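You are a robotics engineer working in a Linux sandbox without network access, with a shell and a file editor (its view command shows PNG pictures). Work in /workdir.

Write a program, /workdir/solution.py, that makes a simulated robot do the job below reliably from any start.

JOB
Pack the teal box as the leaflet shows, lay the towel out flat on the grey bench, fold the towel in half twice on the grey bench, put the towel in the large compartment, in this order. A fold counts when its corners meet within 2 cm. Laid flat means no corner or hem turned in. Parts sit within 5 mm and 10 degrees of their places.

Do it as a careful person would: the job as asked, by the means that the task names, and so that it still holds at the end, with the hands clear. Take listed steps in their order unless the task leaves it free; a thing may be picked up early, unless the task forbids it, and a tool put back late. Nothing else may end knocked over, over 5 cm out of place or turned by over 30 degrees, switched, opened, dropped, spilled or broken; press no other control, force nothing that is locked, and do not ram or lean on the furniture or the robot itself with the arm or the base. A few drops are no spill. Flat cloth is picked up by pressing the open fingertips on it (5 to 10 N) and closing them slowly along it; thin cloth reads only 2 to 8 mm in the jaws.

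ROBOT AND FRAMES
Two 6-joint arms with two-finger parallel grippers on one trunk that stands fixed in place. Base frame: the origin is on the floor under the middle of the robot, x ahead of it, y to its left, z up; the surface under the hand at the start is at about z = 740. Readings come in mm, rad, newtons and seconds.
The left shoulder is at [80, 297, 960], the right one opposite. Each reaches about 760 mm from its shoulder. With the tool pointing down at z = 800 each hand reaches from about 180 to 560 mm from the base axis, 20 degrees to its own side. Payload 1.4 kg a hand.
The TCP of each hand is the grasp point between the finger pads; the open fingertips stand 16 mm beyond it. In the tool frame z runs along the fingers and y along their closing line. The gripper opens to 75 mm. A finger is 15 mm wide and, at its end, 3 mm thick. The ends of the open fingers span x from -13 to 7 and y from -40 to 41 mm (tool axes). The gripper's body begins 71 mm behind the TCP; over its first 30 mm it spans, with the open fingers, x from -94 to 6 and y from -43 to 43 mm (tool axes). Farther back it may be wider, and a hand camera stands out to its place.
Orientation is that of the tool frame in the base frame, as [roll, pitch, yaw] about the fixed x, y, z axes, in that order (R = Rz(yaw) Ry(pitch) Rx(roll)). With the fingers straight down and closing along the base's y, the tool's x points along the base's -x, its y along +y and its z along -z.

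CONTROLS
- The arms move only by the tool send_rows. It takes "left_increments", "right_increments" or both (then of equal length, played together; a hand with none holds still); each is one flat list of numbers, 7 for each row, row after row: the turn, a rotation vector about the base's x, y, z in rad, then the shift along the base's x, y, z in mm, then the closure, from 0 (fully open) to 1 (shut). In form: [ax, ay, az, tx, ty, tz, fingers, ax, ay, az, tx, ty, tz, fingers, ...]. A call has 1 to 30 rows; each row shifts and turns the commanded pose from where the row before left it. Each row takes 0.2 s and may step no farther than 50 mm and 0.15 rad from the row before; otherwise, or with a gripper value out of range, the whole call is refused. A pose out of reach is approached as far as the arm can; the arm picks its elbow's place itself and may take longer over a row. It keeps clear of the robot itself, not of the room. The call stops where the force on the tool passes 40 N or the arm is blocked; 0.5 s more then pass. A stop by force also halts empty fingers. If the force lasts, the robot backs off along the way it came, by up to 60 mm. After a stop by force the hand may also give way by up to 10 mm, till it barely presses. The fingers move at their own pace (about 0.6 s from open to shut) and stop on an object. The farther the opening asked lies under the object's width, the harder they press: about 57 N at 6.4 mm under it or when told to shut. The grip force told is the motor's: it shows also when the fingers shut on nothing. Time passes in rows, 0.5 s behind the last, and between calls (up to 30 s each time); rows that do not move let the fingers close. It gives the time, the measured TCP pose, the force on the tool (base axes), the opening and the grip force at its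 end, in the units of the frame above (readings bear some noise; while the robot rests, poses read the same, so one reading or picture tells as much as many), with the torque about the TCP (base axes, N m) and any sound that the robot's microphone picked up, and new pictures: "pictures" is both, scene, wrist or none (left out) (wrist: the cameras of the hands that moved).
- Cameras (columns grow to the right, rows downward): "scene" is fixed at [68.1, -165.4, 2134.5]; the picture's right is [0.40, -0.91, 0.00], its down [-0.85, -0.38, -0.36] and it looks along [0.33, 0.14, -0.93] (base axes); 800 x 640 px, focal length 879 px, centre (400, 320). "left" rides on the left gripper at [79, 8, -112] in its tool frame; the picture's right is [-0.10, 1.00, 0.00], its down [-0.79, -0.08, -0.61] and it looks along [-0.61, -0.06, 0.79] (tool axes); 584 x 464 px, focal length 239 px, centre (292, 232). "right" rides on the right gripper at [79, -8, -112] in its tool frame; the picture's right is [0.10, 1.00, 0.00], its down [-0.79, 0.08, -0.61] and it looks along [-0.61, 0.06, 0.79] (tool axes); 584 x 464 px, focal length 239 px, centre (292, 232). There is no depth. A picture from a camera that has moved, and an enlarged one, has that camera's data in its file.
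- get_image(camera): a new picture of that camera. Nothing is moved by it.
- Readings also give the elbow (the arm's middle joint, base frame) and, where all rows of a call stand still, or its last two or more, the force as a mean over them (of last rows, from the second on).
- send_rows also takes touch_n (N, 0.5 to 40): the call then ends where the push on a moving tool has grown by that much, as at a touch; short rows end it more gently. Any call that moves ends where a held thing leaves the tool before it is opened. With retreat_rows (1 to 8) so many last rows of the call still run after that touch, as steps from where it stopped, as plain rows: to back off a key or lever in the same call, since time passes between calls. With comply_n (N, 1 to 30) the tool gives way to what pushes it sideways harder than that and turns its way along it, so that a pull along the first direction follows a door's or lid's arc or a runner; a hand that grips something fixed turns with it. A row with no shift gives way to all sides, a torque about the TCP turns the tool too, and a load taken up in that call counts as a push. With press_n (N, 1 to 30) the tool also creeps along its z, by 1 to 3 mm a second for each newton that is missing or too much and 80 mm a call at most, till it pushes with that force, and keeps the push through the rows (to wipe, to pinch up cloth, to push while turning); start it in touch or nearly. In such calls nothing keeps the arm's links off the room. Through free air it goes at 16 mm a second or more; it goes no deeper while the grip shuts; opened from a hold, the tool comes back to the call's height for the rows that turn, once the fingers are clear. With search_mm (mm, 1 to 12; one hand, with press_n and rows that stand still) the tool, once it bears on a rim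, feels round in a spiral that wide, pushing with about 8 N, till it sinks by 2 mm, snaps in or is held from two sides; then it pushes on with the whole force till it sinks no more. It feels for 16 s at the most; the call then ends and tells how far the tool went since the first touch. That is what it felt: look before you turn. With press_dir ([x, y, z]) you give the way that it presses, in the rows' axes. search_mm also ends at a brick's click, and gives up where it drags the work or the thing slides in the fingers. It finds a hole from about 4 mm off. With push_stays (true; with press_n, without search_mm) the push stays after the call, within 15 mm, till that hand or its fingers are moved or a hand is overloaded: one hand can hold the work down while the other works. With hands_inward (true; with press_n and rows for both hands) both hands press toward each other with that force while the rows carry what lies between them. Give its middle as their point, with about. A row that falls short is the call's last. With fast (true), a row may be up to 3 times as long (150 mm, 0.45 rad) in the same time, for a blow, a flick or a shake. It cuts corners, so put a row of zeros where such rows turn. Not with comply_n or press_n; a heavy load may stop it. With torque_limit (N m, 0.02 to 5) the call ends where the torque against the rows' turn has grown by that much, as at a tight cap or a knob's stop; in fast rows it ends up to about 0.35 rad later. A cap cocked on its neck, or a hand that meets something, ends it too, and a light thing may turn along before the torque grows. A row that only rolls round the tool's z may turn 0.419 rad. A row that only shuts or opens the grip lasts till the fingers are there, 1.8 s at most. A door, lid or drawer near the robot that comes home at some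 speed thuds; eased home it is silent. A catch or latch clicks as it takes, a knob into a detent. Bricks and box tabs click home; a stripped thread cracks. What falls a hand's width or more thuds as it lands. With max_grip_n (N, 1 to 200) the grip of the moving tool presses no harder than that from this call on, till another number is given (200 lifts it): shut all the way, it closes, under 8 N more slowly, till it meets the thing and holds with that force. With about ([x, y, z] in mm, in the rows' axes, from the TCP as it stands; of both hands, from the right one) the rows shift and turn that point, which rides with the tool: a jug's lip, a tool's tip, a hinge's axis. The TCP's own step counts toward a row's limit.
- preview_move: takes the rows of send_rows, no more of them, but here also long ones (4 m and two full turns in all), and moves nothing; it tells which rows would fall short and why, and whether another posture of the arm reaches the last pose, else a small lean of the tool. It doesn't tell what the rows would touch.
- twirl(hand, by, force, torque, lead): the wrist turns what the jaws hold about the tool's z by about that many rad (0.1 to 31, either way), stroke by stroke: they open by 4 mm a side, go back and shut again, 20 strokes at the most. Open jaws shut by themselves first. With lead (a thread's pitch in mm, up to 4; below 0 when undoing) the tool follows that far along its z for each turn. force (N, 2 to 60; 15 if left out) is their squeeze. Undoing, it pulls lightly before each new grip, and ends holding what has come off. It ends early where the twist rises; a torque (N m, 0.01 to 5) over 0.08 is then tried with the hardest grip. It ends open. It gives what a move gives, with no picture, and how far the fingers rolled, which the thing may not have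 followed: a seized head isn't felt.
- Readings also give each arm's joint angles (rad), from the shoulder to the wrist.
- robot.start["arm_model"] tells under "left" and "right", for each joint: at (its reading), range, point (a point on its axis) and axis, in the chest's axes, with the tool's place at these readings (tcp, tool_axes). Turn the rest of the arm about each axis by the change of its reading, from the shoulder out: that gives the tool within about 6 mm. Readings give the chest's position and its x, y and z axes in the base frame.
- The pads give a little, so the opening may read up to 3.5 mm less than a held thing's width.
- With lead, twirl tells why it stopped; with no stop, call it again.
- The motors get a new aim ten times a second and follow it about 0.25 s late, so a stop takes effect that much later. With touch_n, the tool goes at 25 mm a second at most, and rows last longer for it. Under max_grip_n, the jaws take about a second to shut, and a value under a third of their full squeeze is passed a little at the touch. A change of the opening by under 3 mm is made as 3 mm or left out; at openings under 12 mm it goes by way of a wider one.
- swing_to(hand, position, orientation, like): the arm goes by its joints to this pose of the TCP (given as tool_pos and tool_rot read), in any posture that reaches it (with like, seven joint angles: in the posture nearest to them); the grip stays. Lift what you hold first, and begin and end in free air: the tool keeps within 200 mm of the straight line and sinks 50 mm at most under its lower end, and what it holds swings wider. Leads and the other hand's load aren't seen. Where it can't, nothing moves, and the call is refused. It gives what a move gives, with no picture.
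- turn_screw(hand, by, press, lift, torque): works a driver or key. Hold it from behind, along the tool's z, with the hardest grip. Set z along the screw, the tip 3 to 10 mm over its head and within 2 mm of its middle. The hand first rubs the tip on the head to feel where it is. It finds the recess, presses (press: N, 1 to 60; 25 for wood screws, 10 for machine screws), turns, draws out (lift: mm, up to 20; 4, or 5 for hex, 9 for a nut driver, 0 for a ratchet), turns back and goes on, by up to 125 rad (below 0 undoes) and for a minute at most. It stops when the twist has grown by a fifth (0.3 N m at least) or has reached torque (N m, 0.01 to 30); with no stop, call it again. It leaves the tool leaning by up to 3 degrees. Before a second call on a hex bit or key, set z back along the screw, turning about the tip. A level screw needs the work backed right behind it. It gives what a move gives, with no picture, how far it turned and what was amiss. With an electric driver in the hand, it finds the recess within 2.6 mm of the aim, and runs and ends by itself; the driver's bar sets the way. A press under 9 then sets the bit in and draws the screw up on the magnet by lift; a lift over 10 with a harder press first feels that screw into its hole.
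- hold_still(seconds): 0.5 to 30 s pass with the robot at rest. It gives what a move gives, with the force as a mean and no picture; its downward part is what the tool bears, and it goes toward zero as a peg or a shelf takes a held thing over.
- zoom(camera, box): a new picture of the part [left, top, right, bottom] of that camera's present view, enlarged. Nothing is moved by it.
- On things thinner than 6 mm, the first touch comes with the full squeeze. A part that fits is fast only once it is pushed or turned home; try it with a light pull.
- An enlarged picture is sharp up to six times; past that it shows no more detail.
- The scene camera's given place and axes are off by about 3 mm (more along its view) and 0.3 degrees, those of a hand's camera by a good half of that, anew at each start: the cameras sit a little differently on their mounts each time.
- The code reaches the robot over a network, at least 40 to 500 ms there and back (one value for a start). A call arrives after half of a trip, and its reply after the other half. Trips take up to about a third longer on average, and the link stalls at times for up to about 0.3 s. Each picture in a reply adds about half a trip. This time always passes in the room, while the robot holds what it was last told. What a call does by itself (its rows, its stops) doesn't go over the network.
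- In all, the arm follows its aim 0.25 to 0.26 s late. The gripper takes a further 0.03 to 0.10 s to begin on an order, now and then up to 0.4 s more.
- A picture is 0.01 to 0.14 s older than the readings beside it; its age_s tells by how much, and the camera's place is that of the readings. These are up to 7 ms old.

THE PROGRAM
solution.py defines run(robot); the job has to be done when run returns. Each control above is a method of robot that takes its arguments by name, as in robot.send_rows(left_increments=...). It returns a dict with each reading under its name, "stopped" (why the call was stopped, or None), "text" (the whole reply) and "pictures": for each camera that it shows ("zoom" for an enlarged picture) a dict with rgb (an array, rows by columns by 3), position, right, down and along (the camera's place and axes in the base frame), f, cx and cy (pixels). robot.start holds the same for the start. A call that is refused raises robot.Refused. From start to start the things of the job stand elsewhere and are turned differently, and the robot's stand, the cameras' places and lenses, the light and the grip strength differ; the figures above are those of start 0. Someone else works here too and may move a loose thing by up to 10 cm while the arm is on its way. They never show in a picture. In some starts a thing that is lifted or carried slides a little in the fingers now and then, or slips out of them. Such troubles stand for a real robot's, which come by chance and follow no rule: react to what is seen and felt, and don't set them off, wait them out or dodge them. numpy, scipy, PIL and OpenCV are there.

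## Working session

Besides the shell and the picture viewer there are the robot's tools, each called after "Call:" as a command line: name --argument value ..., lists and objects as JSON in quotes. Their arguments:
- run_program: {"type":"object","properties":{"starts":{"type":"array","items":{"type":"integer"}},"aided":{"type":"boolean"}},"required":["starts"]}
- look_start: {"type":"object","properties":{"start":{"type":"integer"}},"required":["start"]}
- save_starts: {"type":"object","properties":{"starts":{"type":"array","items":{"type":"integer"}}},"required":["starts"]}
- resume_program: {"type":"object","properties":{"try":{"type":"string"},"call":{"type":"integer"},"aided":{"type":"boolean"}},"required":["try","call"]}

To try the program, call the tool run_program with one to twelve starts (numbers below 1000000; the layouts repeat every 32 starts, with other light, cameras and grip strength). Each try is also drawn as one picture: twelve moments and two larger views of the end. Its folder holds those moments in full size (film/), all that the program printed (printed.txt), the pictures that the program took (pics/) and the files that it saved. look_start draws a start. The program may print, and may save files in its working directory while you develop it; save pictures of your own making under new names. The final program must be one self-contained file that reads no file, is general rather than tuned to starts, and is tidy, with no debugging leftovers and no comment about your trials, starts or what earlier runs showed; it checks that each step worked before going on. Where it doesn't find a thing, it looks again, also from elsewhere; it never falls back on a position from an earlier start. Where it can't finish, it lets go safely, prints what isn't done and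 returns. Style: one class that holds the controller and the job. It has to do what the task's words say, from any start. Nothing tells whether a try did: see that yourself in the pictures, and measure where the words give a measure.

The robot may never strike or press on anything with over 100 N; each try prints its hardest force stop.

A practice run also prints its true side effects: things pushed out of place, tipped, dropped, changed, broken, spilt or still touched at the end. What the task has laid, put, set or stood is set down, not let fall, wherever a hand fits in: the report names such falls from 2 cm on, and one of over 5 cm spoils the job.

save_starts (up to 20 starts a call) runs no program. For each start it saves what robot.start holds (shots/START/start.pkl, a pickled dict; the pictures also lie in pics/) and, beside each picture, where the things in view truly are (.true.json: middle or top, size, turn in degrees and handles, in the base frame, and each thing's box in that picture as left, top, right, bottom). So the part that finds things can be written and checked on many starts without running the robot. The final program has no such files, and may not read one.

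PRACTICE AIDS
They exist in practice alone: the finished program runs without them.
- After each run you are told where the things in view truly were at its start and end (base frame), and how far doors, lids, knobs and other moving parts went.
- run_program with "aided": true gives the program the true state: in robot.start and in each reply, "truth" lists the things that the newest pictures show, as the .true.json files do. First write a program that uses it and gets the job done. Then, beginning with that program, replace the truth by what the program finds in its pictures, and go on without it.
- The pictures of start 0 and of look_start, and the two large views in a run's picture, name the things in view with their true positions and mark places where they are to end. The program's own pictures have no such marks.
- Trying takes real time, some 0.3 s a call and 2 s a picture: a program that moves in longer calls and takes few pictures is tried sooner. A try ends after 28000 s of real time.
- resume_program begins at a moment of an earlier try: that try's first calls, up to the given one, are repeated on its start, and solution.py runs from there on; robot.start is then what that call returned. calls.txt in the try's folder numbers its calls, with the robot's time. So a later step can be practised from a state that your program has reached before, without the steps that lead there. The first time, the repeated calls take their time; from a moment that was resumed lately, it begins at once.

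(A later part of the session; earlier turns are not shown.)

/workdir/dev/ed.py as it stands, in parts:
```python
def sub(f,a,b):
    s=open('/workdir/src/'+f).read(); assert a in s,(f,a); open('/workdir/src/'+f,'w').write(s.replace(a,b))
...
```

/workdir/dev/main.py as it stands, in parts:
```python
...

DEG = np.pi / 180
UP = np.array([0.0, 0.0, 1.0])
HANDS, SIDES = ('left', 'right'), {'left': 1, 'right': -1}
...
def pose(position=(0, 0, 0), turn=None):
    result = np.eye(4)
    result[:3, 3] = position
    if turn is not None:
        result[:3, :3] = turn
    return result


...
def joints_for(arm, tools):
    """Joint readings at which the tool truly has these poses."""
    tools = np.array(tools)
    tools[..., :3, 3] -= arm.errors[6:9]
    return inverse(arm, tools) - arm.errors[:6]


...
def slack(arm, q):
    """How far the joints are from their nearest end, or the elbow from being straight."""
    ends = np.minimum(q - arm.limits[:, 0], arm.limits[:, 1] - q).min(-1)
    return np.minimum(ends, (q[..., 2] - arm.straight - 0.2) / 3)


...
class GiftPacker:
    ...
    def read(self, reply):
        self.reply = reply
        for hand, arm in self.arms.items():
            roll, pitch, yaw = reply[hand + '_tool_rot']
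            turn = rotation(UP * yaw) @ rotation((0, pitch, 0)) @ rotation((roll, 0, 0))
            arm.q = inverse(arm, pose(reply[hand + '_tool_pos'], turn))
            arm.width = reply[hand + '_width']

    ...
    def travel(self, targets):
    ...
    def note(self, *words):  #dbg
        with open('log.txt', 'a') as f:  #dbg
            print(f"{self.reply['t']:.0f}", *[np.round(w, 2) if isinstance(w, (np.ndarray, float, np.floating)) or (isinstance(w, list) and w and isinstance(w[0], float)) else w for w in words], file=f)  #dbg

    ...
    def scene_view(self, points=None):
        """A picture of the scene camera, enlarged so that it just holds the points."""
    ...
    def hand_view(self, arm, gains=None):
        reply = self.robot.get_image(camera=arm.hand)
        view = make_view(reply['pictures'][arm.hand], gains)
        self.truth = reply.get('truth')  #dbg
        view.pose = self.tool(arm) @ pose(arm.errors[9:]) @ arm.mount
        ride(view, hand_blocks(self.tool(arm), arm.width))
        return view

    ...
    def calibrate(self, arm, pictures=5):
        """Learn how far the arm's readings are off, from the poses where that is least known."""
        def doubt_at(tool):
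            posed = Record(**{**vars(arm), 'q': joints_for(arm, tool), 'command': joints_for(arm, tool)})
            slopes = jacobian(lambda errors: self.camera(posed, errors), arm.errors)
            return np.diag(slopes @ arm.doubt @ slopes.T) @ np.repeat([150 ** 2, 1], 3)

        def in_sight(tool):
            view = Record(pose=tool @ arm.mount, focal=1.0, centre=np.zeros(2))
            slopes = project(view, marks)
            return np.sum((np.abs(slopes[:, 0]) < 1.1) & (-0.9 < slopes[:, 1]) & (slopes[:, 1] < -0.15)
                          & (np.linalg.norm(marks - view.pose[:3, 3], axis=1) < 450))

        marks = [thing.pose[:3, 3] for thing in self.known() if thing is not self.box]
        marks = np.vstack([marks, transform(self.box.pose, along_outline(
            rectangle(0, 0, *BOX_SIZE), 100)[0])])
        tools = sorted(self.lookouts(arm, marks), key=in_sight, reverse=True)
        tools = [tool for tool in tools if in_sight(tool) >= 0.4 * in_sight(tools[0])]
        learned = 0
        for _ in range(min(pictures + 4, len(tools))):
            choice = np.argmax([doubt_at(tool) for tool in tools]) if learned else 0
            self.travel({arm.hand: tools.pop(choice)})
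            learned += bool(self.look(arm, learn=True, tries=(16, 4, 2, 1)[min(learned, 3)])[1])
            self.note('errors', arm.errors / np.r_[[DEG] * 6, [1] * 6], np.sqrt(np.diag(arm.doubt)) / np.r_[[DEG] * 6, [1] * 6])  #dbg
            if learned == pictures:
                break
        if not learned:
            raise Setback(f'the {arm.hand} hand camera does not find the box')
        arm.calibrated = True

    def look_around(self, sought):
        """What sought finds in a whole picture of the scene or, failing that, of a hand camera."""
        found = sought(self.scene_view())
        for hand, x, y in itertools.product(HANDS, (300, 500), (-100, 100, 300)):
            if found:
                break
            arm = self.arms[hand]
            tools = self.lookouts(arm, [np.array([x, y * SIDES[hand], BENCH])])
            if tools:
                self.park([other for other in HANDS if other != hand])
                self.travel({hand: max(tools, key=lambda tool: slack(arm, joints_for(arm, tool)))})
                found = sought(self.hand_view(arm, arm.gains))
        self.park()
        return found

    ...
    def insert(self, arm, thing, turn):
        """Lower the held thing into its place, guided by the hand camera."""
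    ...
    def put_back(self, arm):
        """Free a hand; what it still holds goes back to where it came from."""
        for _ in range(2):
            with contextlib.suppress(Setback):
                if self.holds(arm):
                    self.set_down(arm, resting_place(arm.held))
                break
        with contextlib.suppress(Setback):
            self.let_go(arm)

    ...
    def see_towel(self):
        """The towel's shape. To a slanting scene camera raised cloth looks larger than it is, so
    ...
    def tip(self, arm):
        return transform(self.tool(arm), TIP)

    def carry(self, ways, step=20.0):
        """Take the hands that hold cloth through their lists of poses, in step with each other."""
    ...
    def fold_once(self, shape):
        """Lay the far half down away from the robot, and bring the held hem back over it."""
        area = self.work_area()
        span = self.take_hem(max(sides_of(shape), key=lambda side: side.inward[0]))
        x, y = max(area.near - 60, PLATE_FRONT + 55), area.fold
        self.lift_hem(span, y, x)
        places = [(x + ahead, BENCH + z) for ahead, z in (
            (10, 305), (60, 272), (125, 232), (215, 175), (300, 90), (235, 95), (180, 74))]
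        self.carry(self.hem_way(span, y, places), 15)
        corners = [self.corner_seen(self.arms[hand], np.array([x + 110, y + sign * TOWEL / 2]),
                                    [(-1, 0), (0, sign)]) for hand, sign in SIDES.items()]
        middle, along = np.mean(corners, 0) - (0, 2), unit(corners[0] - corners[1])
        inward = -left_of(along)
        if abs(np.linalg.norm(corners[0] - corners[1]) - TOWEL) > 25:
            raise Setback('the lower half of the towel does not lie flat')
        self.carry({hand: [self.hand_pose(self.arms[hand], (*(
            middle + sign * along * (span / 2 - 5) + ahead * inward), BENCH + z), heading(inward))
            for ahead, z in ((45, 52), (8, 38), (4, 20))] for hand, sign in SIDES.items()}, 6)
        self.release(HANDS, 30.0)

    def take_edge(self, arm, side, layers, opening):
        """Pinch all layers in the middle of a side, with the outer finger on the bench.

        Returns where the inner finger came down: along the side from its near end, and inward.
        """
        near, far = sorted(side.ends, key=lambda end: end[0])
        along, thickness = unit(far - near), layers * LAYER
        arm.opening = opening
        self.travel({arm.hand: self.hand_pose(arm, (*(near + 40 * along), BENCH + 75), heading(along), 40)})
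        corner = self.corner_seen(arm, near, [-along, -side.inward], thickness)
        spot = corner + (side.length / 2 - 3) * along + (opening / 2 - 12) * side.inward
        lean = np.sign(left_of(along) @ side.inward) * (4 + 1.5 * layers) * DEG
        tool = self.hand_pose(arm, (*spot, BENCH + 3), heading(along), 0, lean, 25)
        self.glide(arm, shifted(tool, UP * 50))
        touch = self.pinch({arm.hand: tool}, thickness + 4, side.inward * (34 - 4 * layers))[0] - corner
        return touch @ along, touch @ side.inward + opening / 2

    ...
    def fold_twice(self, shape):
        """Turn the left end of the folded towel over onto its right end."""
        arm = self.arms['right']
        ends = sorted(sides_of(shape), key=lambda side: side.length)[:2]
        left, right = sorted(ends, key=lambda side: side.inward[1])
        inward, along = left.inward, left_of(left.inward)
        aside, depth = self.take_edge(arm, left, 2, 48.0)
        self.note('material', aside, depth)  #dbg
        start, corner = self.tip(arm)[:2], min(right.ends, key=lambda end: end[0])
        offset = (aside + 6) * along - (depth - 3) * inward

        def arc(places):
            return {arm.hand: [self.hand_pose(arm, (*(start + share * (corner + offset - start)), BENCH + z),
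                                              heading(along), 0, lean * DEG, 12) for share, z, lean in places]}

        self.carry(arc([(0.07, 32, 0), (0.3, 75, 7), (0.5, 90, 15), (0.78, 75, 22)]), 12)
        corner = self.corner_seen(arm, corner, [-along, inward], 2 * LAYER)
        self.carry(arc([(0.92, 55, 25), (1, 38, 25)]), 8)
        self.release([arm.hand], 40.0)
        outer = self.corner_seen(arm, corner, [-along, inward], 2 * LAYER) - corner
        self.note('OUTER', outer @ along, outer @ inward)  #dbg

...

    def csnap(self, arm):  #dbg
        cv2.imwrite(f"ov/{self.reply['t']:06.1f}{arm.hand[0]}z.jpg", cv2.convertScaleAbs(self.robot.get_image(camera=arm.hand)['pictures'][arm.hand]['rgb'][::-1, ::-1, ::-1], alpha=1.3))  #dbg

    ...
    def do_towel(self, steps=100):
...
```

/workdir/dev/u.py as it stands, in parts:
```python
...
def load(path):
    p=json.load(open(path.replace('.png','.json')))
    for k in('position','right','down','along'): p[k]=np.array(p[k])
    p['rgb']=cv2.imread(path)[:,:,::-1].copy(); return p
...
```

```bash
cd /workdir; python dev/fe.py 051 | cut -c1-170; cat > dev/fm.py <<'E'
"""motion of the corners during F2 and ST"""
import glob,re,sys,numpy as np
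np.set_printoptions(linewidth=200)
for d in sorted(sum((glob.glob('/workdir/runs/'+a+'*') for a in sys.argv[1:]),[])):
    L=open(d+'/log.txt').read().split('\n'); idx=[i for i,l in enumerate(L) if ' SHAPE ' in l]; order=None
    C=lambda k: np.array(eval(re.search(r'\[\[.*\]\]',L[k+1])[0]))
    for a,b in zip(idx,idx[1:]):
        st=[l.split()[2] for l in L[a:b] if ' STEP ' in l]
        if not st or st[0]=='None' or 'TOWEL' not in L[a+1]: continue
        c0,c=C(a),C(b); f=lambda v:'(%d,%d)'%tuple(v[:2])
        if st[0]=='0':
            near=np.argsort(c0[:,0]); far=near[2:]; near=near[:2]; nl,nr=near[np.argsort(-c0[near,1])]; fl,fr=far[np.argsort(-c0[far,1])]
        if st[0]=='1':
            print(d[-11:],'moved nr',f(c[nr]-c0[nr]),'fr',f(c[fr]-c0[fr]),'| pos',c0[[fl,nl,nr,fr]].tolist(),[l.split(' ',1)[1] for l in L[a:b] if ' corner ' in l or 'OUTER' in l], c[[fl,nl,nr,fr],2])
E
python dev/fm.py 051; sed -n 1,140p src/c_vis.py
```

```text
051_start12 1000 F1 top-bottom L (-13,-5) R (-5,8) ['5.9', '3.7'] [] 0.49 [150. 300.] D329 [4, 8, 8, 
            1052 F2 (-5,-14) (-18,5) (-13,3) E23 ['6.5'] ['73.59 32.79'] [] 0.24 [148. 160.] D205 [14, 14, 1
            1086 ST (-7,-15) (-15,-3) (-9,-3) E16 ['8.1'] ['74.25 46.63'] [] 0.24 [151. 153.] D204 [10, 10, 6
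051_start14 1262 F1 top-bottom L (-7,-7) R (2,-1) ['3.5', '3.5'] [] 0.48 [147. 300.] D330 [5, 5, 5, 
            1312 F2 (-8,-17) (-12,-13) (-14,-11) E18 ['5.9'] ['74.34 25.95'] [] 0.24 [149. 154.] D206 [6, 7, 7, 
            1350 ST (-3,-17) (-7,-10) (-8,-6) E17 ['7.8'] ['72.11 41.65'] [] 0.23 [149. 150.] D205 [7, 4, 5, 
051_start15 2951 F1 top-bottom L (-5,-1) R (6,9) ['3.4', '2.5'] [] 0.47 [146. 300.] D328 [6, 6, 6, 
            3003 F2 (-4,-19) (-8,4) (-3,0) E23 ['6.8'] ['70.56 35.45'] [] 0.24 [147. 160.] D211 [5, 14, 14
            3039 ST (-2,-23) (-8,-7) (0,-9) E23 ['7.8'] ['70.4 41.96'] [] 0.24 [151. 154.] D208 [10, 10, 1
051_start17 1065 F1 top-bottom L (-10,-14) R (8,3) ['3.4', '3.4'] [] 0.49 [157. 298.] D329 [28, 12, 2
051_start17 2388 F1 top-bottom L (-5,-11) R (1,-1) ['3.6', '4.8'] [] 0.49 [149. 300.] D331 [8, 8, 3, 
            2458 F2 (1,-12) (-3,-8) (-3,-5) E12 ['6.2'] ['72.34 36.06'] [] 0.24 [145. 153.] D208 [4, 4, 5, 
            2497 ST (1,-12) (1,-11) (0,-6) E12 ['7.8'] ['67.15 40.68'] [] 0.24 [145. 154.] D204 [5, 8, 8, 
051_start18 1181 F1 top-bottom L (-2,-9) R (-11,4) ['5.4', '3.2'] [] 0.48 [148. 299.] D330 [5, 3, 3, 
            1239 F2 (6,-14) (-3,-2) (8,-6) E15 ['6.6'] ['72.79 35.58'] [] 0.24 [147. 156.] D209 [3, 7, 8, 
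            1280 ST (1,-14) (-9,-6) (-2,-6) E14 ['8.4'] ['71.07 42.59'] [] 0.24 [151. 154.] D206 [5, 9, 9, 
051_start19 916 F1 top-bottom L (0,-5) R (-3,1) ['3.7', '3.2'] [] 0.48 [148. 300.] D329 [4, 4, 4, 
            971 F2 (4,-15) (-4,6) (-2,6) E22 ['6.9'] ['71.37 35.67'] [] 0.24 [147. 159.] D205 [6, 10, 16
            1005 ST (3,-13) (-4,5) (-1,6) E19 ['8.5'] ['69.33 41.42'] [] 0.23 [150. 153.] D206 [9, 10, 10
051_start20 1081 F1 top-bottom L (-2,-19) R (0,6) ['3.8', '2.4'] [] 0.47 [146. 298.] D328 [4, 4, 4, 
            1138 F2 (2,-16) (3,-10) (5,-9) E16 ['6.8'] ['70.08 36.09'] [] 0.23 [145. 153.] D205 [9, 12, 12
            1172 ST (3,-13) (2,-10) (4,-7) E13 ['8.1'] ['67.39 42.34'] [] 0.23 [144. 147.] D207 [4, 4, 2, 
051_start22 1222 F1 top-bottom L (7,-3) R (-6,6) ['2.3', '2.9'] [] 0.48 [149. 300.] D330 [3, 8, 8, 
            1276 F2 (9,-12) (-5,3) (1,-2) E20 ['6.8'] ['71.15 35.28'] [] 0.25 [155. 155.] D206 [7, 14, 14
            1310 ST (8,-14) (-9,-1) (-6,-1) E21 ['8.4'] ['73.52 36.74'] [] 0.25 [152. 159.] D208 [11, 11, 1
051_start23 1200 F1 top-bottom L (-4,-5) R (-8,3) ['3.7', '5.3'] [] 0.48 [147. 297.] D329 [6, 6, 2, 
            1260 F2 (-1,-14) (-6,7) (1,5) E21 ['8.4'] ['71.15 32.17'] [] 0.24 [148. 158.] D211 [6, 16, 16
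            1299 ST (2,-17) (-3,4) (5,-7) E21 ['7.8'] ['70.84 40.43'] [] 0.23 [148. 149.] D209 [11, 6, 5,
051_start24 3519 F1 top-bottom L (3,-5) R (1,3) ['3.4', '3.'] [] 0.48 [148. 298.] D330 [3, 3, 3, 
            3577 F2 (9,-15) (9,-10) (8,-11) E17 ['3.8'] ['77.67 25.73'] [] 0.24 [151. 152.] D210 [9, 9, 10,
            3615 ST (8,-13) (4,-11) (1,-14) E15 ['8.4'] ['71.56 36.86'] [] 0.24 [149. 149.] D210 [5, 5, 3, 
051_start12 moved nr (-3,9) fr (-3,15) | pos [[369, 105, 743], [356, 100, 746], [356, -183, 750], [361, -191, 745]] ['corner right [357.9 102.9] [ 4.  -1.9]', 'corner right [ 350.1 -178.1] [-5.  17.5]', 'corner right [ 352.1 -196.1] [  2. -18.]', 'OUTER 1.96 18.0'] [767 766 749 743]
051_start14 moved nr (-2,11) fr (-2,12) | pos [[325, 91, 744], [318, 84, 751], [325, -205, 749], [323, -204, 743]] ['corner right [325.  95.] [ 2.1 -4.5]', 'corner right [ 323.  -191.1] [-1.   9.1]', 'corner right [ 322. -193.] [-1.  -1.9]', 'OUTER -1.0 1.93'] [762 761 748 743]
051_start15 moved nr (-13,5) fr (-2,10) | pos [[332, 107, 743], [327, 106, 752], [336, -180, 752], [330, -189, 744]] ['corner right [337.  108.2] [ 2. -2.]', 'corner right [ 329.7 -179.8] [-1.3  9.5]', 'corner right [ 327.7 -199.9] [ -2.1 -20. ]', 'OUTER -1.8 20.04'] [768 754 748 744]
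051_start17 moved nr (-4,11) fr (-3,13) | pos [[319, 96, 745], [314, 85, 748], [320, -202, 749], [319, -201, 743]] ['corner right [323.6  97.8] [2.6 1. ]', 'corner right [ 322.2 -192.4] [-4.5 10.6]', 'corner right [ 322.2 -195.4] [ 0.1 -3. ]', 'OUTER -0.01 3.01'] [764 765 748 743]
051_start18 moved nr (-2,8) fr (-2,8) | pos [[365, 95, 743], [363, 86, 751], [378, -199, 744], [389, -203, 743]] ['corner right [363.1  95.4] [ 0.8 -2.4]', 'corner right [ 374.5 -189.2] [-3.8 11.2]', 'corner right [ 374.9 -201.9] [  0.5 -12.7]', 'OUTER -0.22 12.72'] [761 758 744 743]
051_start19 moved nr (-1,6) fr (-2,7) | pos [[325, 96, 744], [325, 91, 750], [334, -198, 752], [337, -199, 745]] ['corner right [320.4  92.8] [-1.5 -5.2]', 'corner right [ 326.2 -196.6] [-4.8  5.3]', 'corner right [ 327.8 -218.6] [  1.6 -22. ]', 'OUTER 0.95 22.03'] [760 755 750 744]
051_start20 moved nr (-3,3) fr (-1,10) | pos [[335, 99, 743], [333, 80, 751], [335, -189, 767], [335, -195, 743]] ['corner right [334. 104.] [ 3. -3.]', 'corner right [ 326. -180.] [-5. 11.]', 'corner right [ 325. -188.] [-1. -8.]', 'OUTER -1.02 8.0'] [769 760 750 743]
051_start22 moved nr (-3,6) fr (-3,7) | pos [[303, 89, 743], [310, 86, 756], [323, -203, 758], [329, -209, 744]] ['corner right [298.5  85.9] [ 1.3 -3.1]', 'corner right [ 313.1 -205.4] [-2.3  5.5]', 'corner right [ 314.3 -219.9] [  1.2 -14.5]', 'OUTER 0.35 14.54'] [765 748 751 744]
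051_start23 moved nr (-1,8) fr (-2,9) | pos [[332, 97, 743], [328, 92, 752], [325, -197, 755], [333, -200, 749]] ['corner right [322.  99.] [-0. -3.]', 'corner right [ 316. -184.] [-6. 11.]', 'corner right [ 316. -205.] [  0. -21.]', 'OUTER 0.0 21.0'] [762 752 750 744]
051_start24 moved nr (-1,11) fr (-1,13) | pos [[333, 94, 745], [336, 89, 750], [342, -199, 751], [341, -202, 743]] ['corner right [330.4  93.8] [ 1.8 -3.3]', 'corner right [ 333.4 -187.6] [-4.2 13.2]', 'corner right [ 326.6 -191.8] [-6.8 -4.2]', 'OUTER -6.88 4.0'] [762 762 750 743]


# ---------------------------------------------------------------- pictures

def white_balance(rgb):
    """Gains that turn the picture's prevailing greys into a neutral mid grey."""
    pixels = rgb[::3, ::3].reshape(-1, 3).astype(float)
    pixels = pixels[(pixels.min(1) > 0.6 * np.median(pixels)) & (pixels.max(1) < 250)] + 1
    tints = np.log(pixels / pixels.mean(1, keepdims=True))
    tint = np.median(tints, 0)
    for _ in range(3):
        distance = np.linalg.norm(tints - tint, axis=1)
        tint = np.median(tints[distance <= np.percentile(distance, 50)], 0)
    return 115 / np.median(pixels.mean(1)) / np.exp(tint)


def make_view(picture, gains=None):
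    gains = white_balance(picture['rgb']) if gains is None else gains
    u, _, vt = np.linalg.svd(np.array([picture['right'], picture['down'], picture['along']]).T)
    image = cv2.GaussianBlur((picture['rgb'] * gains).astype(np.float32), (0, 0), 0.7)
    return Record(image=image, gains=gains, pose=pose(picture['position'], u @ vt), channels={},
                  focal=picture['f'], centre=np.array([picture['cx'], picture['cy']]) - 0.5,
                  size=np.array(image.shape[1::-1]), riders=[])


def ride(view, blocks):
    """Note blocks that move with the camera and hide a part of its picture."""
    view.riders += [(np.linalg.inv(view.pose) @ frame, *rest) for frame, *rest in blocks]


def project(view, points):
    local = (points - view.pose[:3, 3]) @ view.pose[:3, :3]
    return view.centre + view.focal * local[..., :2] / np.maximum(local[..., 2:], 1.0)


def cast(view, pixels, z):
    """Where the rays through these pixels meet the level z."""
    slopes = (np.asarray(pixels, float) - view.centre) / view.focal
    rays = np.concatenate([slopes, np.ones_like(slopes[..., :1])], -1) @ view.pose[:3, :3].T
    return view.pose[:3, 3] + rays * (z - view.pose[2, 3]) / rays[..., 2:]


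def sample(image, pixels, border=cv2.BORDER_REPLICATE):
    pixels = pixels.astype(np.float32)
    return cv2.remap(image, pixels[..., 0], pixels[..., 1], cv2.INTER_LINEAR, borderMode=border)


def top_view(view, image, corner, shape, cell, z):
    """The image as seen from straight above at level z; rows run along x, columns along y."""
    rows, columns = np.indices(shape)
    points = np.stack([corner[0] + rows * cell, corner[1] + columns * cell, np.full(shape, z)], -1)
    return sample(image, project(view, points), cv2.BORDER_CONSTANT)


def tints(image):
    logs = np.log(np.maximum(image, 0) + 4)
    return logs[..., [0, 2]] - logs[..., [1]]


def likeness(view, colour):
    """From 0 to 1, how well each pixel matches the colour, whatever its shade."""
    if 'tints' not in view.channels:
        view.channels['tints'] = tints(view.image)
    tint = view.channels['tints']
    if colour == 'white':
        light = view.image.mean(2)
        around = np.minimum(cv2.blur(light, (int(view.focal / 15) | 1,) * 2), 115)
        return (np.clip(2 - np.linalg.norm(tint, axis=2) / 0.06, 0, 1)
                * np.clip((light / around - 1) / 0.25, 0, 1))
    wanted = np.array(COLOURS[colour], np.float32)
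    depth = np.linalg.norm(wanted)
    share = tint @ wanted / depth ** 2
    off = np.abs(tint @ (wanted[::-1] * np.float32([1, -1]))) / depth
    return (np.clip((share - 0.35) / 0.25, 0, 1) * np.clip((1.7 - share) / 0.3, 0, 1)
            * np.clip(2 - off / (0.025 + 0.08 * depth), 0, 1))


def contrast(view, colour):
    """A linear mix of the picture's channels in which the colour stands out from grey."""
    if colour not in view.channels:
        if colour == 'white':
            mix = np.full(3, 0.17)
        else:
            mix = np.exp(np.insert(COLOURS[colour], 1, 0))
            mix = unit(mix - mix.mean()) * (2.0 if colour == 'cream' else 1.3)
            mix -= 0.15 * (colour in ('red', 'green', 'blue', 'purple'))
        view.channels[colour] = view.image @ mix.astype(np.float32)
    return view.channels[colour]


def find_steps(image, pixels, normals, reach):
    """Offset and height of the best rise of the image along each normal."""
    offsets = np.arange(-reach - 1.5, reach + 1.6, 0.5)
    tangents = normals[:, ::-1] * (-1, 1)
    profile = sum(sample(image, (pixels + k * tangents)[:, None]
                         + offsets[None, :, None] * normals[:, None]) for k in (-1.5, 0, 1.5)) / 3
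    rise, offsets = profile[:, 4:] - profile[:, :-4], offsets[2:-2]
    best = np.argmax(rise * np.exp(-0.5 * (offsets / reach) ** 2), 1).clip(1, len(offsets) - 2)
    before, peak, after = (rise[np.arange(len(best)), best + k] for k in (-1, 0, 1))
    between = np.clip(0.5 * (before - after) / np.minimum(before - 2 * peak + after, -1e-6), -1, 1)
    return offsets[best] + 0.5 * between, peak


def edge_errors(view, thing, blocks, reach):
    """For the thing's edge points in sight: offset in pixels, weight, and slopes.

    The slopes are those against a nudge and against the bloom of each group of edges.
    """
    eye, axes = view.pose[:3, 3], view.pose[:3, :3]
    blocks = [*blocks, plate_block(), *((view.pose @ frame, *rest) for frame, *rest in view.riders)]
    found = [np.zeros((0, 10))]
    for bloom, (points, directions, colour) in zip(np.eye(2), outlines(thing, view)):
        pixels, depths = project(view, points), (points - eye) @ axes[:, 2]
        seen = (depths > 20) & (pixels > 3).all(1) & (pixels < view.size - 4).all(1)
        seen &= ~hidden(points, eye, blocks)
        if thing.kind == 'inlay':
            # Just behind the bright divider, its edge would be taken for that of a recess.
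            seen &= ~hidden(points + 6 * unit((eye - points) * (1, 1, 0)), eye, blocks)
        if not seen.any():
            continue
        points, pixels, depths = points[seen], pixels[seen], depths[seen]
        normals = unit(project(view, points + directions[seen]) - pixels)[:, ::-1] * (1, -1)
        offsets, heights = find_steps(contrast(view, colour), pixels, normals, reach)
        slopes = np.c_[normals * view.focal, -(normals * (pixels - view.centre)).sum(1)]
        slopes = slopes / depths[:, None] @ axes.T
        found.append(np.c_[offsets, np.clip((heights - 1.5) / 3, 0, 1),
                           np.cross(points - thing.pose[:3, 3], slopes), slopes,
                           np.tile(bloom, (len(points), 1))])
    found = np.vstack(found)
    return found[:, 0], found[:, 1], found[:, 2:]


def spread(tilt, yaw, shift, height):
    """Covariance of a pose, from its standard deviations in degrees and mm."""
    return np.diag([tilt * DEG, tilt * DEG, yaw * DEG, shift, shift, height]) ** 2


BLOOM = 0.4
EXACT, SHOVED = spread(0.003, 0.003, 0.01, 0.01), spread(0.01, 1.0, 3.5, 0.01)
JUST_GRIPPED, CARRIED = spread(0.5, 1.5, 1.5, 0.3), spread(0.5, 0.7, 0.35, 2.5)
```

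```bash
cd /workdir; for s in 12 14 15 17 18 19 20 22 23 24; do echo == $s; awk '/STEP 1 /{p=1} /OUTER/{if(p)print; p=0} p' runs/051_start$s/log.txt | grep -v "approach\|STEP" | tr -s ' ' | tr '\n' ';' | cut -c1-900; echo; done
```

```text
== 12
1059 corner right [357.9 102.9] [ 4. -1.9];1064 press [431.6 94.4 746.3 47.7 4.1] None;1067 press [431.5 94.4 745.9 47.7 7.5] None;1069 press [444. 82.2 749.3 7.1 8.3] None;1070 material 73.59 32.79;1075 carried [ 435.6 -112. 807.7 -0.8 -1.5 -7.3 6.5];1075 corner right [ 350.1 -178.1] [-5. 17.5];1077 carried [ 431.1 -148.2 780.2 1.6 -0.2 2.2 6.5];1081 corner right [ 352.1 -196.1] [ 2. -18.];1081 OUTER 1.96 18.0;

== 14
1319 corner right [325. 95.] [ 2.1 -4.5];1327 press [397.4 89.7 755.2 47.6 -0.3] None;1329 press [399.7 93.3 744.1 47.6 3.1] None;1331 press [399.3 93.3 742.8 47.6 6.1] None;1333 press [405.6 85.2 747. 7. 8.9] None;1334 material 74.34 25.95;1339 carried [ 401.6 -123.7 809. -2.7 -5. -6. 5.9];1339 corner right [ 323. -191.1] [-1. 9.1];1342 carried [ 404.5 -168. 781.8 1.2 -0.2 3.8 5.9];1345 corner right [ 322. -193.] [-1. -1.9];1345 OUTER -1.0 1.93;

== 15
3010 corner right [337. 108.2] [ 2. -2.];3016 press [407.4 95.7 746.2 48.4 4.6] None;3019 press [407.4 95.8 745.6 48.4 8.4] None;3021 press [414. 83.5 748.3 7.8 9.6] None;3022 material 70.56 35.45;3027 carried [ 407.1 -109.4 806.2 -1.9 -5. -8.8 6.8];3027 corner right [ 329.7 -179.8] [-1.3 9.5];3030 carried [ 407.9 -150.9 777.1 1.2 -2.5 -0.9 6.5];3033 corner right [ 327.7 -199.9] [ -2.1 -20. ];3033 OUTER -1.8 20.04;

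== 17
2466 corner right [323.6 97.8] [2.6 1. ];2473 press [396.3 87. 745.9 47.9 4.4] None;2475 press [396.2 87.1 745.5 47.6 8.2] None;2477 press [402.9 72.6 748. 6.7 9.5] None;2478 material 72.34 36.06;2484 carried [ 401. -118.3 808.7 -2.8 -3.3 -6.3 6.2];2484 corner right [ 322.2 -192.4] [-4.5 10.6];2487 carried [ 399.6 -158.3 778.5 -0.2 -0.5 0.5 6.2];2491 corner right [ 322.2 -195.4] [ 0.1 -3. ];2491 OUTER -0.01 3.01;

== 18
1247 corner right [363.1 95.4] [ 0.8 -2.4];1254 press [436.4 87.7 747.3 48. 3.9] None;1257 press [436.5 87.7 746.8 48. 6.4] None;1259 press [444. 80. 749.6 7.8 9.1] None;1260 material 72.79 35.58;1265 carried [ 449.5 -110.4 806.5 -3. -0.7 -8.5 6.6];1265 corner right [ 374.5 -189.2] [-3.8 11.2];1269 carried [ 451.3 -150.2 778.5 -0.1 2.2 0.5 6.4];1273 corner right [ 374.9 -201.9] [ 0.5 -12.7];1273 OUTER -0.22 12.72;

== 19
978 corner right [320.4 92.8] [-1.5 -5.2];984 press [392.3 83. 745.8 48.3 2.7] None;986 press [392.1 83.3 744.6 48.3 9.3] None;988 press [398.9 69.3 747.5 8.3 9.8] None;989 material 71.37 35.67;994 carried [ 402.5 -118.1 807.1 -2.6 -3.7 -7.9 6.9];994 corner right [ 326.2 -196.6] [-4.8 5.3];996 carried [ 402.4 -162.4 778.2 -0.2 -0.8 0.2 6.9];1000 corner right [ 327.8 -218.6] [ 1.6 -22. ];1000 OUTER 0.95 22.03;

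== 20
1145 corner right [334. 104.] [ 3. -3.];1152 press [404.1 91.9 746.6 47.5 5.3] None;1154 press [411. 79. 748.9 8.4 8.4] None;1155 material 70.08 36.09;1160 carried [ 404.4 -108. 807.7 -3.3 -2.6 -7.3 6.8];1160 corner right [ 326. -180.] [-5. 11.];1163 carried [ 400.2 -146.1 779.2 -1.8 0.8 1.2 6.8];1166 corner right [ 325. -188.] [-1. -8.];1166 OUTER -1.02 8.0;

== 22
1283 corner right [298.5 85.9] [ 1.3 -3.1];1289 press [370.4 78.9 743.9 47.9 1.9] None;1291 press [370.2 78.9 742.7 47.7 7.7] None;1293 press [376.1 65.8 745.3 8. 9.8] None;1294 material 71.15 35.28;1299 carried [ 384.2 -123.2 809.6 -2.8 -2.3 -5.4 6.8];1299 corner right [ 313.1 -205.4] [-2.3 5.5];1301 carried [ 387.3 -168.1 777.8 -0.9 0.4 -0.2 6.8];1305 corner right [ 314.3 -219.9] [ 1.2 -14.5];1305 OUTER 0.35 14.54;

== 23
1267 corner right [322. 99.] [-0. -3.];1276 press [393.2 90.4 747.2 48. 3.2] None;1278 press [393.2 90.8 746.1 48. 9.1] None;1281 press [398.6 80. 749.1 9. 9.1] None;1282 material 71.15 32.17;1287 carried [ 396.9 -113.9 809.2 -1.8 -2.6 -5.8 8.4];1287 corner right [ 316. -184.] [-6. 11.];1290 carried [ 394.4 -156. 778.7 1.2 -1.2 0.7 8.4];1293 corner right [ 316. -205.] [ 0. -21.];1293 OUTER 0.0 21.0;

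== 24
3584 corner right [330.4 93.8] [ 1.8 -3.3];3593 press [407.4 94.2 751.5 48.3 0.9] None;3595 press [408.1 94.4 746.8 48.3 6.2] None;3597 press [416.8 83.1 750.4 7.6 9. ] None;3598 material 77.67 25.73;3604 carried [ 414.5 -118.9 808.6 -4.8 -0.8 -6.4 3.8];3604 corner right [ 333.4 -187.6] [-4.2 13.2];3606 carried [ 416.5 -161.1 779.4 0.2 1.2 1.4 3.4];3610 corner right [ 326.6 -191.8] [-6.8 -4.2];3610 OUTER -6.88 4.0;
```

```bash
cd /workdir; cat > dev/f2v.py <<'E'
import glob,re,sys,cv2,numpy as np
ims=[]
for d in sorted(glob.glob('/workdir/runs/'+sys.argv[1]+'*')):
    L=open(d+'/log.txt').read().split('\n')
    i=[k for k,l in enumerate(L) if 'OUTER' in l][-1]
    t=[int(l.split()[0]) for l in L[:i] if ' corner ' in l][-2]
    f=min(glob.glob(d+'/ov/*rh.jpg'),key=lambda f:abs(float(f.split('/')[-1][:6])-t))
    im=cv2.imread(f); cv2.putText(im,d[-2:]+' '+L[i].split()[-1],(5,30),0,1,(0,255,255),2); ims.append(im[60:,:])
while len(ims)%4: ims.append(ims[0]*0)
cv2.imwrite('/workdir/dev/t.jpg',cv2.resize(np.vstack([np.hstack(ims[i:i+4]) for i in range(0,len(ims),4)]),None,fx=.85,fy=.85))
E
python dev/f2v.py 051
```

```text
(no output)
```

View /workdir/dev/t.jpg

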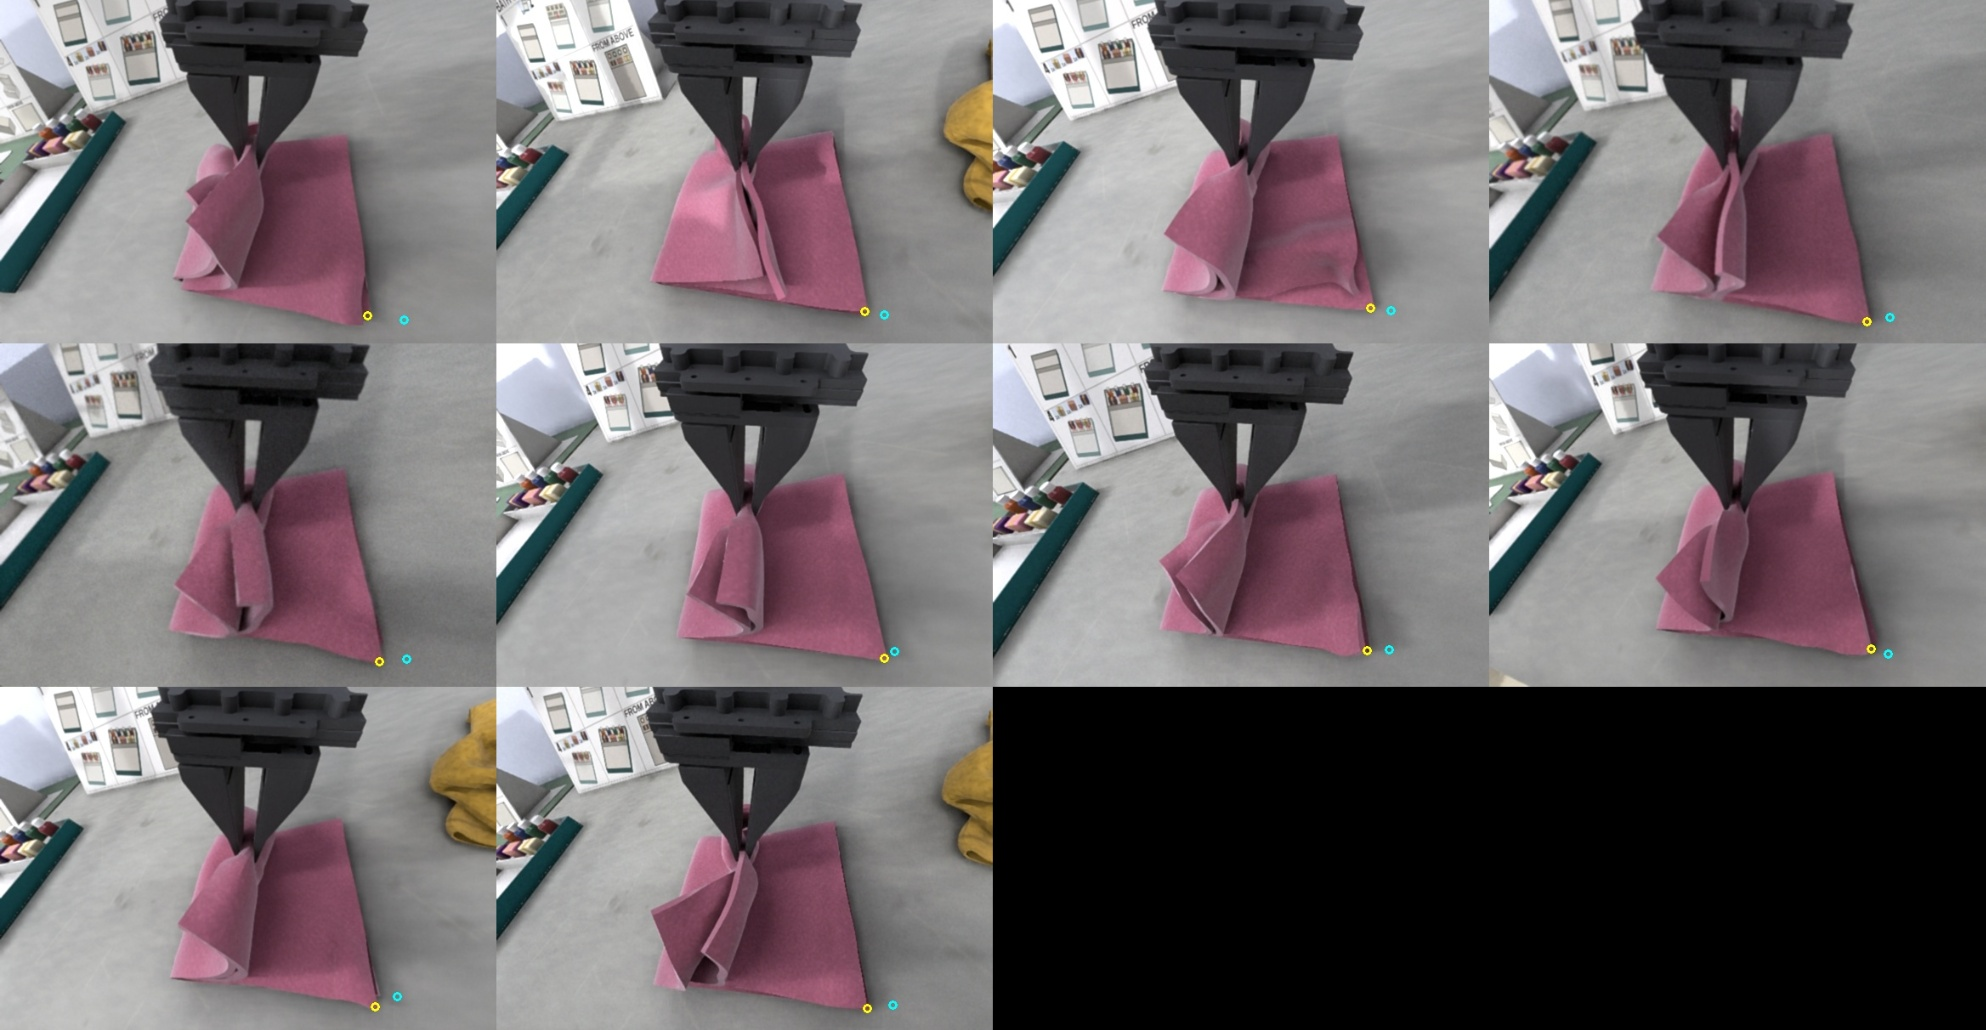

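```bash
cd /workdir; cat dev/ed.py; cp -r src /tmp/src_051; cat > /tmp/e1.py <<'E'
import sys; sys.path.insert(0,'/workdir/dev')
from ed import *
sub('f_see.py',"""            self.travel({arm.hand: tools.pop(choice)})
            learned +=""","""            with contextlib.suppress(Setback):
                self.travel({arm.hand: tools.pop(choice)})
            learned +=""")
sub('f_see.py',"""                self.travel({hand: max(tools, key=lambda tool: slack(arm, joints_for(arm, tool)))})
""","""                with contextlib.suppress(Setback):
                    self.travel({hand: max(tools, key=lambda tool: slack(arm, joints_for(arm, tool)))})
""")
sub('h_towel.py',"np.mean(corners, 0) - (0, 2)","np.mean(corners, 0) - (0, P.get('shift', 2))")
sub('h_towel.py',"spot = corner + (side.length / 2 - 3) * along + (opening / 2 - 12) * side.inward","spot = corner + (side.length / 2 - 3 + P.get('da%d' % layers, 0)) * along + (opening / 2 - 12 + P.get('dd%d' % layers, 0)) * side.inward")
sub('h_towel.py',"""        self.carry(arc([(0.92, 55, 25), (1, 38, 25)]), 8)
""","""        self.carry(arc([(0.88, 42, 25)]), 8)
        self.hdump(arm, corner, along, inward, 'a')  #dbg
        offset = offset + P.get('over', 0) * inward  #dbg
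        self.carry(arc([(1, 38, 25)]), 8)
        self.hdump(arm, corner, along, inward, 'b')  #dbg
""")
sub('h_towel.py',"""    def csnap(self, arm):  #dbg
""","""    def hdump(self, arm, corner, along, inward, tag):  #dbg
        import pickle; view = self.hand_view(arm, arm.gains); pickle.dump((view, corner, along, inward, self.tip(arm), next((t['own_corners'] for t in self.truth or [] if t['name'] == 'towel'), None)), open(f"hd_{self.reply['t']:.0f}{tag}.pkl", 'wb'))  #dbg

    def csnap(self, arm):  #dbg
""")
sub('a_head.py',"DEG = np.pi / 180\n","P = {}  #dbg\nDEG = np.pi / 180\n")
E
python /tmp/e1.py
cat > dev/xr.py <<'E'
"""resume harness: pops a line of /workdir/dev/xr.txt: state, steps, folds, P"""
from main import *
import pickle, os, traceback, glob, main
np.set_printoptions(precision=1, suppress=True, linewidth=200)
def run(robot):
    L=open('/workdir/dev/xr.txt').read().strip().split('\n'); open('/workdir/dev/xr.txt','w').write('\n'.join(L[1:] or L)+'\n')
    cfg={}; exec(L[0],cfg); open('cfg.txt','w').write(L[0]); P.update(cfg.get('P',{}))
    s=GiftPacker.__new__(GiftPacker)
    vars(s).update(scene_lift=0.0,folds=None,last_grip=None,tries=collections.Counter(),misses=0)
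    vars(s).update(pickle.load(open(glob.glob('/workdir/runs/'+cfg['state'])[0],'rb'))); s.robot=robot; s.read(robot.start); s.scene_view(); os.makedirs('ov',exist_ok=True)
    if getattr(s,"site",None) is None: s.site=s.box.pose[:2,3]
    for a in s.arms.values():
        if not getattr(a,'gains',None) is not None: a.gains=s.hand_view(a).gains
    if 'folds' in cfg: s.folds=cfg['folds']
    try:
        if 'pre' in cfg: cfg['pre'](s)
        s.do_towel(cfg['steps'])
    except Setback: s.see_towel()
    except Exception as e: print(repr(e),traceback.extract_tb(e.__traceback__)[-1]); s.note(traceback.format_exc())
E
cat > dev/xr.txt <<'E'
state='048_start0/st_826.pkl'; steps=2; P=dict(shift=10,over=-5)
state='048_start0/st_826.pkl'; steps=2; P=dict(shift=2,over=-5)
state='048_start0/st_826.pkl'; steps=2; P=dict(shift=14,over=-5,da2=-20)
E
./mk.sh xr
```

```text
def sub(f,a,b):
    s=open('/workdir/src/'+f).read(); assert a in s,(f,a); open('/workdir/src/'+f,'w').write(s.replace(a,b))
def between(f,a,b,new):
    s=open('/workdir/src/'+f).read(); i=s.index(a); j=s.index(b,i) if b else len(s); open('/workdir/src/'+f,'w').write(s[:i]+new+s[j:])
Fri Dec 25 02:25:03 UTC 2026
```

Call:
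resume_program --try "048_start0" --call 398 --aided true

```text
start 0: the program ran to its end; ended at 923 s after 43 calls; force stops 0; side effects: none; picture: runs/052_start0/film.png
truly, at the start (base frame, mm): foam inlay middle [635.0, 134.0, 750.0], turned 85.0 degrees; orange lotion bottle middle [376.0, 214.0, 772.0], turned 136.0 degrees; blue lotion bottle middle [534.0, 235.0, 772.0], turned -24.0 degrees; green lotion bottle middle [272.0, 22.0, 772.0], turned -104.0 degrees; red lotion bottle middle [483.0, 174.0, 772.0], turned 137.0 degrees; purple wrapped soap middle [333.0, 145.0, 762.0], turned 62.0 degrees; pink wrapped soap middle [491.0, 114.0, 762.0], turned 138.0 degrees; cream wrapped soap middle [290.0, 210.0, 762.0], turned 22.0 degrees; towel middle [428.0, -43.0, 762.0], its own corners [[413.0, 33.0, 766.0], [473.0, -33.0, 743.0], [455.0, 34.0, 743.0], [333.0, -156.0, 744.0]], 27% lying open; grey bench top [595.0, -230.0, 740.0], turned -90.0 degrees; large compartment top [392.0, 380.0, 744.0], turned -90.0 degrees; teal box middle [440.0, 380.0, 758.0], turned -90.0 degrees; pink sample box middle [445.0, 605.0, 748.0], turned 0.0 degrees; white mailer right inner wall middle [310.0, 621.0, 741.0], turned to 0.0 degrees (shut 90.0, open 0.0)
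truly, at the end (base frame, mm): foam inlay middle [538.0, 378.0, 754.0], turned -90.0 degrees; orange lotion bottle middle [559.0, 448.0, 776.0], turned 106.0 degrees; blue lotion bottle middle [560.0, 402.0, 776.0], turned -8.0 degrees; green lotion bottle middle [558.0, 354.0, 776.0], turned 15.0 degrees; red lotion bottle middle [558.0, 308.0, 776.0], turned -177.0 degrees; purple wrapped soap middle [516.0, 441.0, 766.0], turned 90.0 degrees; pink wrapped soap middle [517.0, 378.0, 766.0], turned 90.0 degrees; cream wrapped soap middle [516.0, 315.0, 766.0], turned 90.0 degrees; towel middle [412.0, -109.0, 752.0], its own corners [[341.0, -188.0, 746.0], [346.0, -164.0, 769.0], [346.0, -158.0, 770.0], [333.0, -181.0, 743.0]], 29% lying open; grey bench top [595.0, -230.0, 740.0], turned -90.0 degrees; large compartment top [390.0, 379.0, 744.0], turned -90.0 degrees; white mailer right inner wall middle [310.0, 621.0, 741.0], turned to 0.0 degrees (shut 90.0, open 0.0); white mailer right wall top middle [310.0, 655.0, 741.0], turned to 0.0 degrees (shut 90.0, open 0.0); white mailer right outer wall middle [310.0, 690.0, 741.0], turned to -0.0 degrees (shut 90.0, open 0.0); white mailer right back ear middle [396.0, 700.0, 741.0], turned to 0.0 degrees (shut 90.0, open 0.0); pink sample box middle [445.0, 605.0, 748.0], turned 0.0 degrees
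truly, parts that move: white mailer right inner wall turns from 90 (shut) to 0 (open) degrees: 0 at the start, 0 to 0 on the way, 0 at the end; white mailer right front ear turns from 90 (shut) to 0 (open) degrees: -0 at the start, -0 to -0 on the way, -0 at the end; white mailer right wall top turns from 90 (shut) to 0 (open) degrees: 0 at the start, 0 to 0 on the way, 0 at the end; white mailer right outer wall turns from 90 (shut) to 0 (open) degrees: -0 at the start, -0 to -0 on the way, -0 at the end; white mailer front wall turns from 90 (shut) to 0 (open) degrees: 0 at the start, 0 to 0 on the way, 0 at the end; white mailer right back ear turns from 90 (shut) to 0 (open) degrees: 0 at the start, 0 to 0 on the way, 0 at the end
```

```bash
cd /workdir; python dev/fe.py 052
```

```text
/052_start0 826 F1 top-bottom L (16,-24) R (5,2) ['3.8', '3.8'] [] 0.48 [149. 297.] D329 [6, 6, 3, 
            885 F2 (0,-6) (-5,-30) (-13,-23) E30 ['5.2'] ['74.21 34.78'] [] 0.26 [149. 164.] D214 [9, 9, 6, 
```

Call:
resume_program --try "048_start0" --call 398 --aided true

```text
start 0: the program ran to its end; ended at 917 s after 43 calls; force stops 0; side effects: none; picture: runs/053_start0/film.png
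truly, at the start (base frame, mm): foam inlay middle [635.0, 134.0, 750.0], turned 85.0 degrees; orange lotion bottle middle [376.0, 214.0, 772.0], turned 136.0 degrees; blue lotion bottle middle [534.0, 235.0, 772.0], turned -24.0 degrees; green lotion bottle middle [272.0, 22.0, 772.0], turned -104.0 degrees; red lotion bottle middle [483.0, 174.0, 772.0], turned 137.0 degrees; purple wrapped soap middle [333.0, 145.0, 762.0], turned 62.0 degrees; pink wrapped soap middle [491.0, 114.0, 762.0], turned 138.0 degrees; cream wrapped soap middle [290.0, 210.0, 762.0], turned 22.0 degrees; towel middle [428.0, -43.0, 762.0], its own corners [[413.0, 33.0, 766.0], [473.0, -33.0, 743.0], [455.0, 34.0, 743.0], [333.0, -156.0, 744.0]], 27% lying open; grey bench top [595.0, -230.0, 740.0], turned -90.0 degrees; large compartment top [392.0, 380.0, 744.0], turned -90.0 degrees; teal box middle [440.0, 380.0, 758.0], turned -90.0 degrees; pink sample box middle [445.0, 605.0, 748.0], turned 0.0 degrees; white mailer right inner wall middle [310.0, 621.0, 741.0], turned to 0.0 degrees (shut 90.0, open 0.0)
truly, at the end (base frame, mm): foam inlay middle [538.0, 378.0, 754.0], turned -90.0 degrees; orange lotion bottle middle [559.0, 448.0, 776.0], turned 106.0 degrees; blue lotion bottle middle [560.0, 402.0, 776.0], turned -8.0 degrees; green lotion bottle middle [558.0, 354.0, 776.0], turned 15.0 degrees; red lotion bottle middle [558.0, 308.0, 776.0], turned -177.0 degrees; purple wrapped soap middle [516.0, 441.0, 766.0], turned 90.0 degrees; pink wrapped soap middle [517.0, 378.0, 766.0], turned 90.0 degrees; cream wrapped soap middle [516.0, 315.0, 766.0], turned 90.0 degrees; towel middle [408.0, -110.0, 752.0], its own corners [[334.0, -173.0, 748.0], [339.0, -169.0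, 784.0], [349.0, -160.0, 782.0], [337.0, -180.0, 743.0]], 26% lying open; grey bench top [595.0, -230.0, 740.0], turned -90.0 degrees; large compartment top [390.0, 379.0, 744.0], turned -90.0 degrees; white mailer right inner wall middle [310.0, 621.0, 741.0], turned to 0.0 degrees (shut 90.0, open 0.0); white mailer right wall top middle [310.0, 655.0, 741.0], turned to 0.0 degrees (shut 90.0, open 0.0); white mailer right outer wall middle [310.0, 690.0, 741.0], turned to -0.0 degrees (shut 90.0, open 0.0); white mailer right back ear middle [396.0, 700.0, 741.0], turned to 0.0 degrees (shut 90.0, open 0.0); pink sample box middle [445.0, 605.0, 748.0], turned 0.0 degrees
truly, parts that move: white mailer right inner wall turns from 90 (shut) to 0 (open) degrees: 0 at the start, 0 to 0 on the way, 0 at the end; white mailer right front ear turns from 90 (shut) to 0 (open) degrees: -0 at the start, -0 to -0 on the way, -0 at the end; white mailer right wall top turns from 90 (shut) to 0 (open) degrees: 0 at the start, 0 to 0 on the way, 0 at the end; white mailer right outer wall turns from 90 (shut) to 0 (open) degrees: -0 at the start, -0 to -0 on the way, -0 at the end; white mailer front wall turns from 90 (shut) to 0 (open) degrees: 0 at the start, 0 to 0 on the way, 0 at the end; white mailer right back ear turns from 90 (shut) to 0 (open) degrees: 0 at the start, 0 to 0 on the way, 0 at the end
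```

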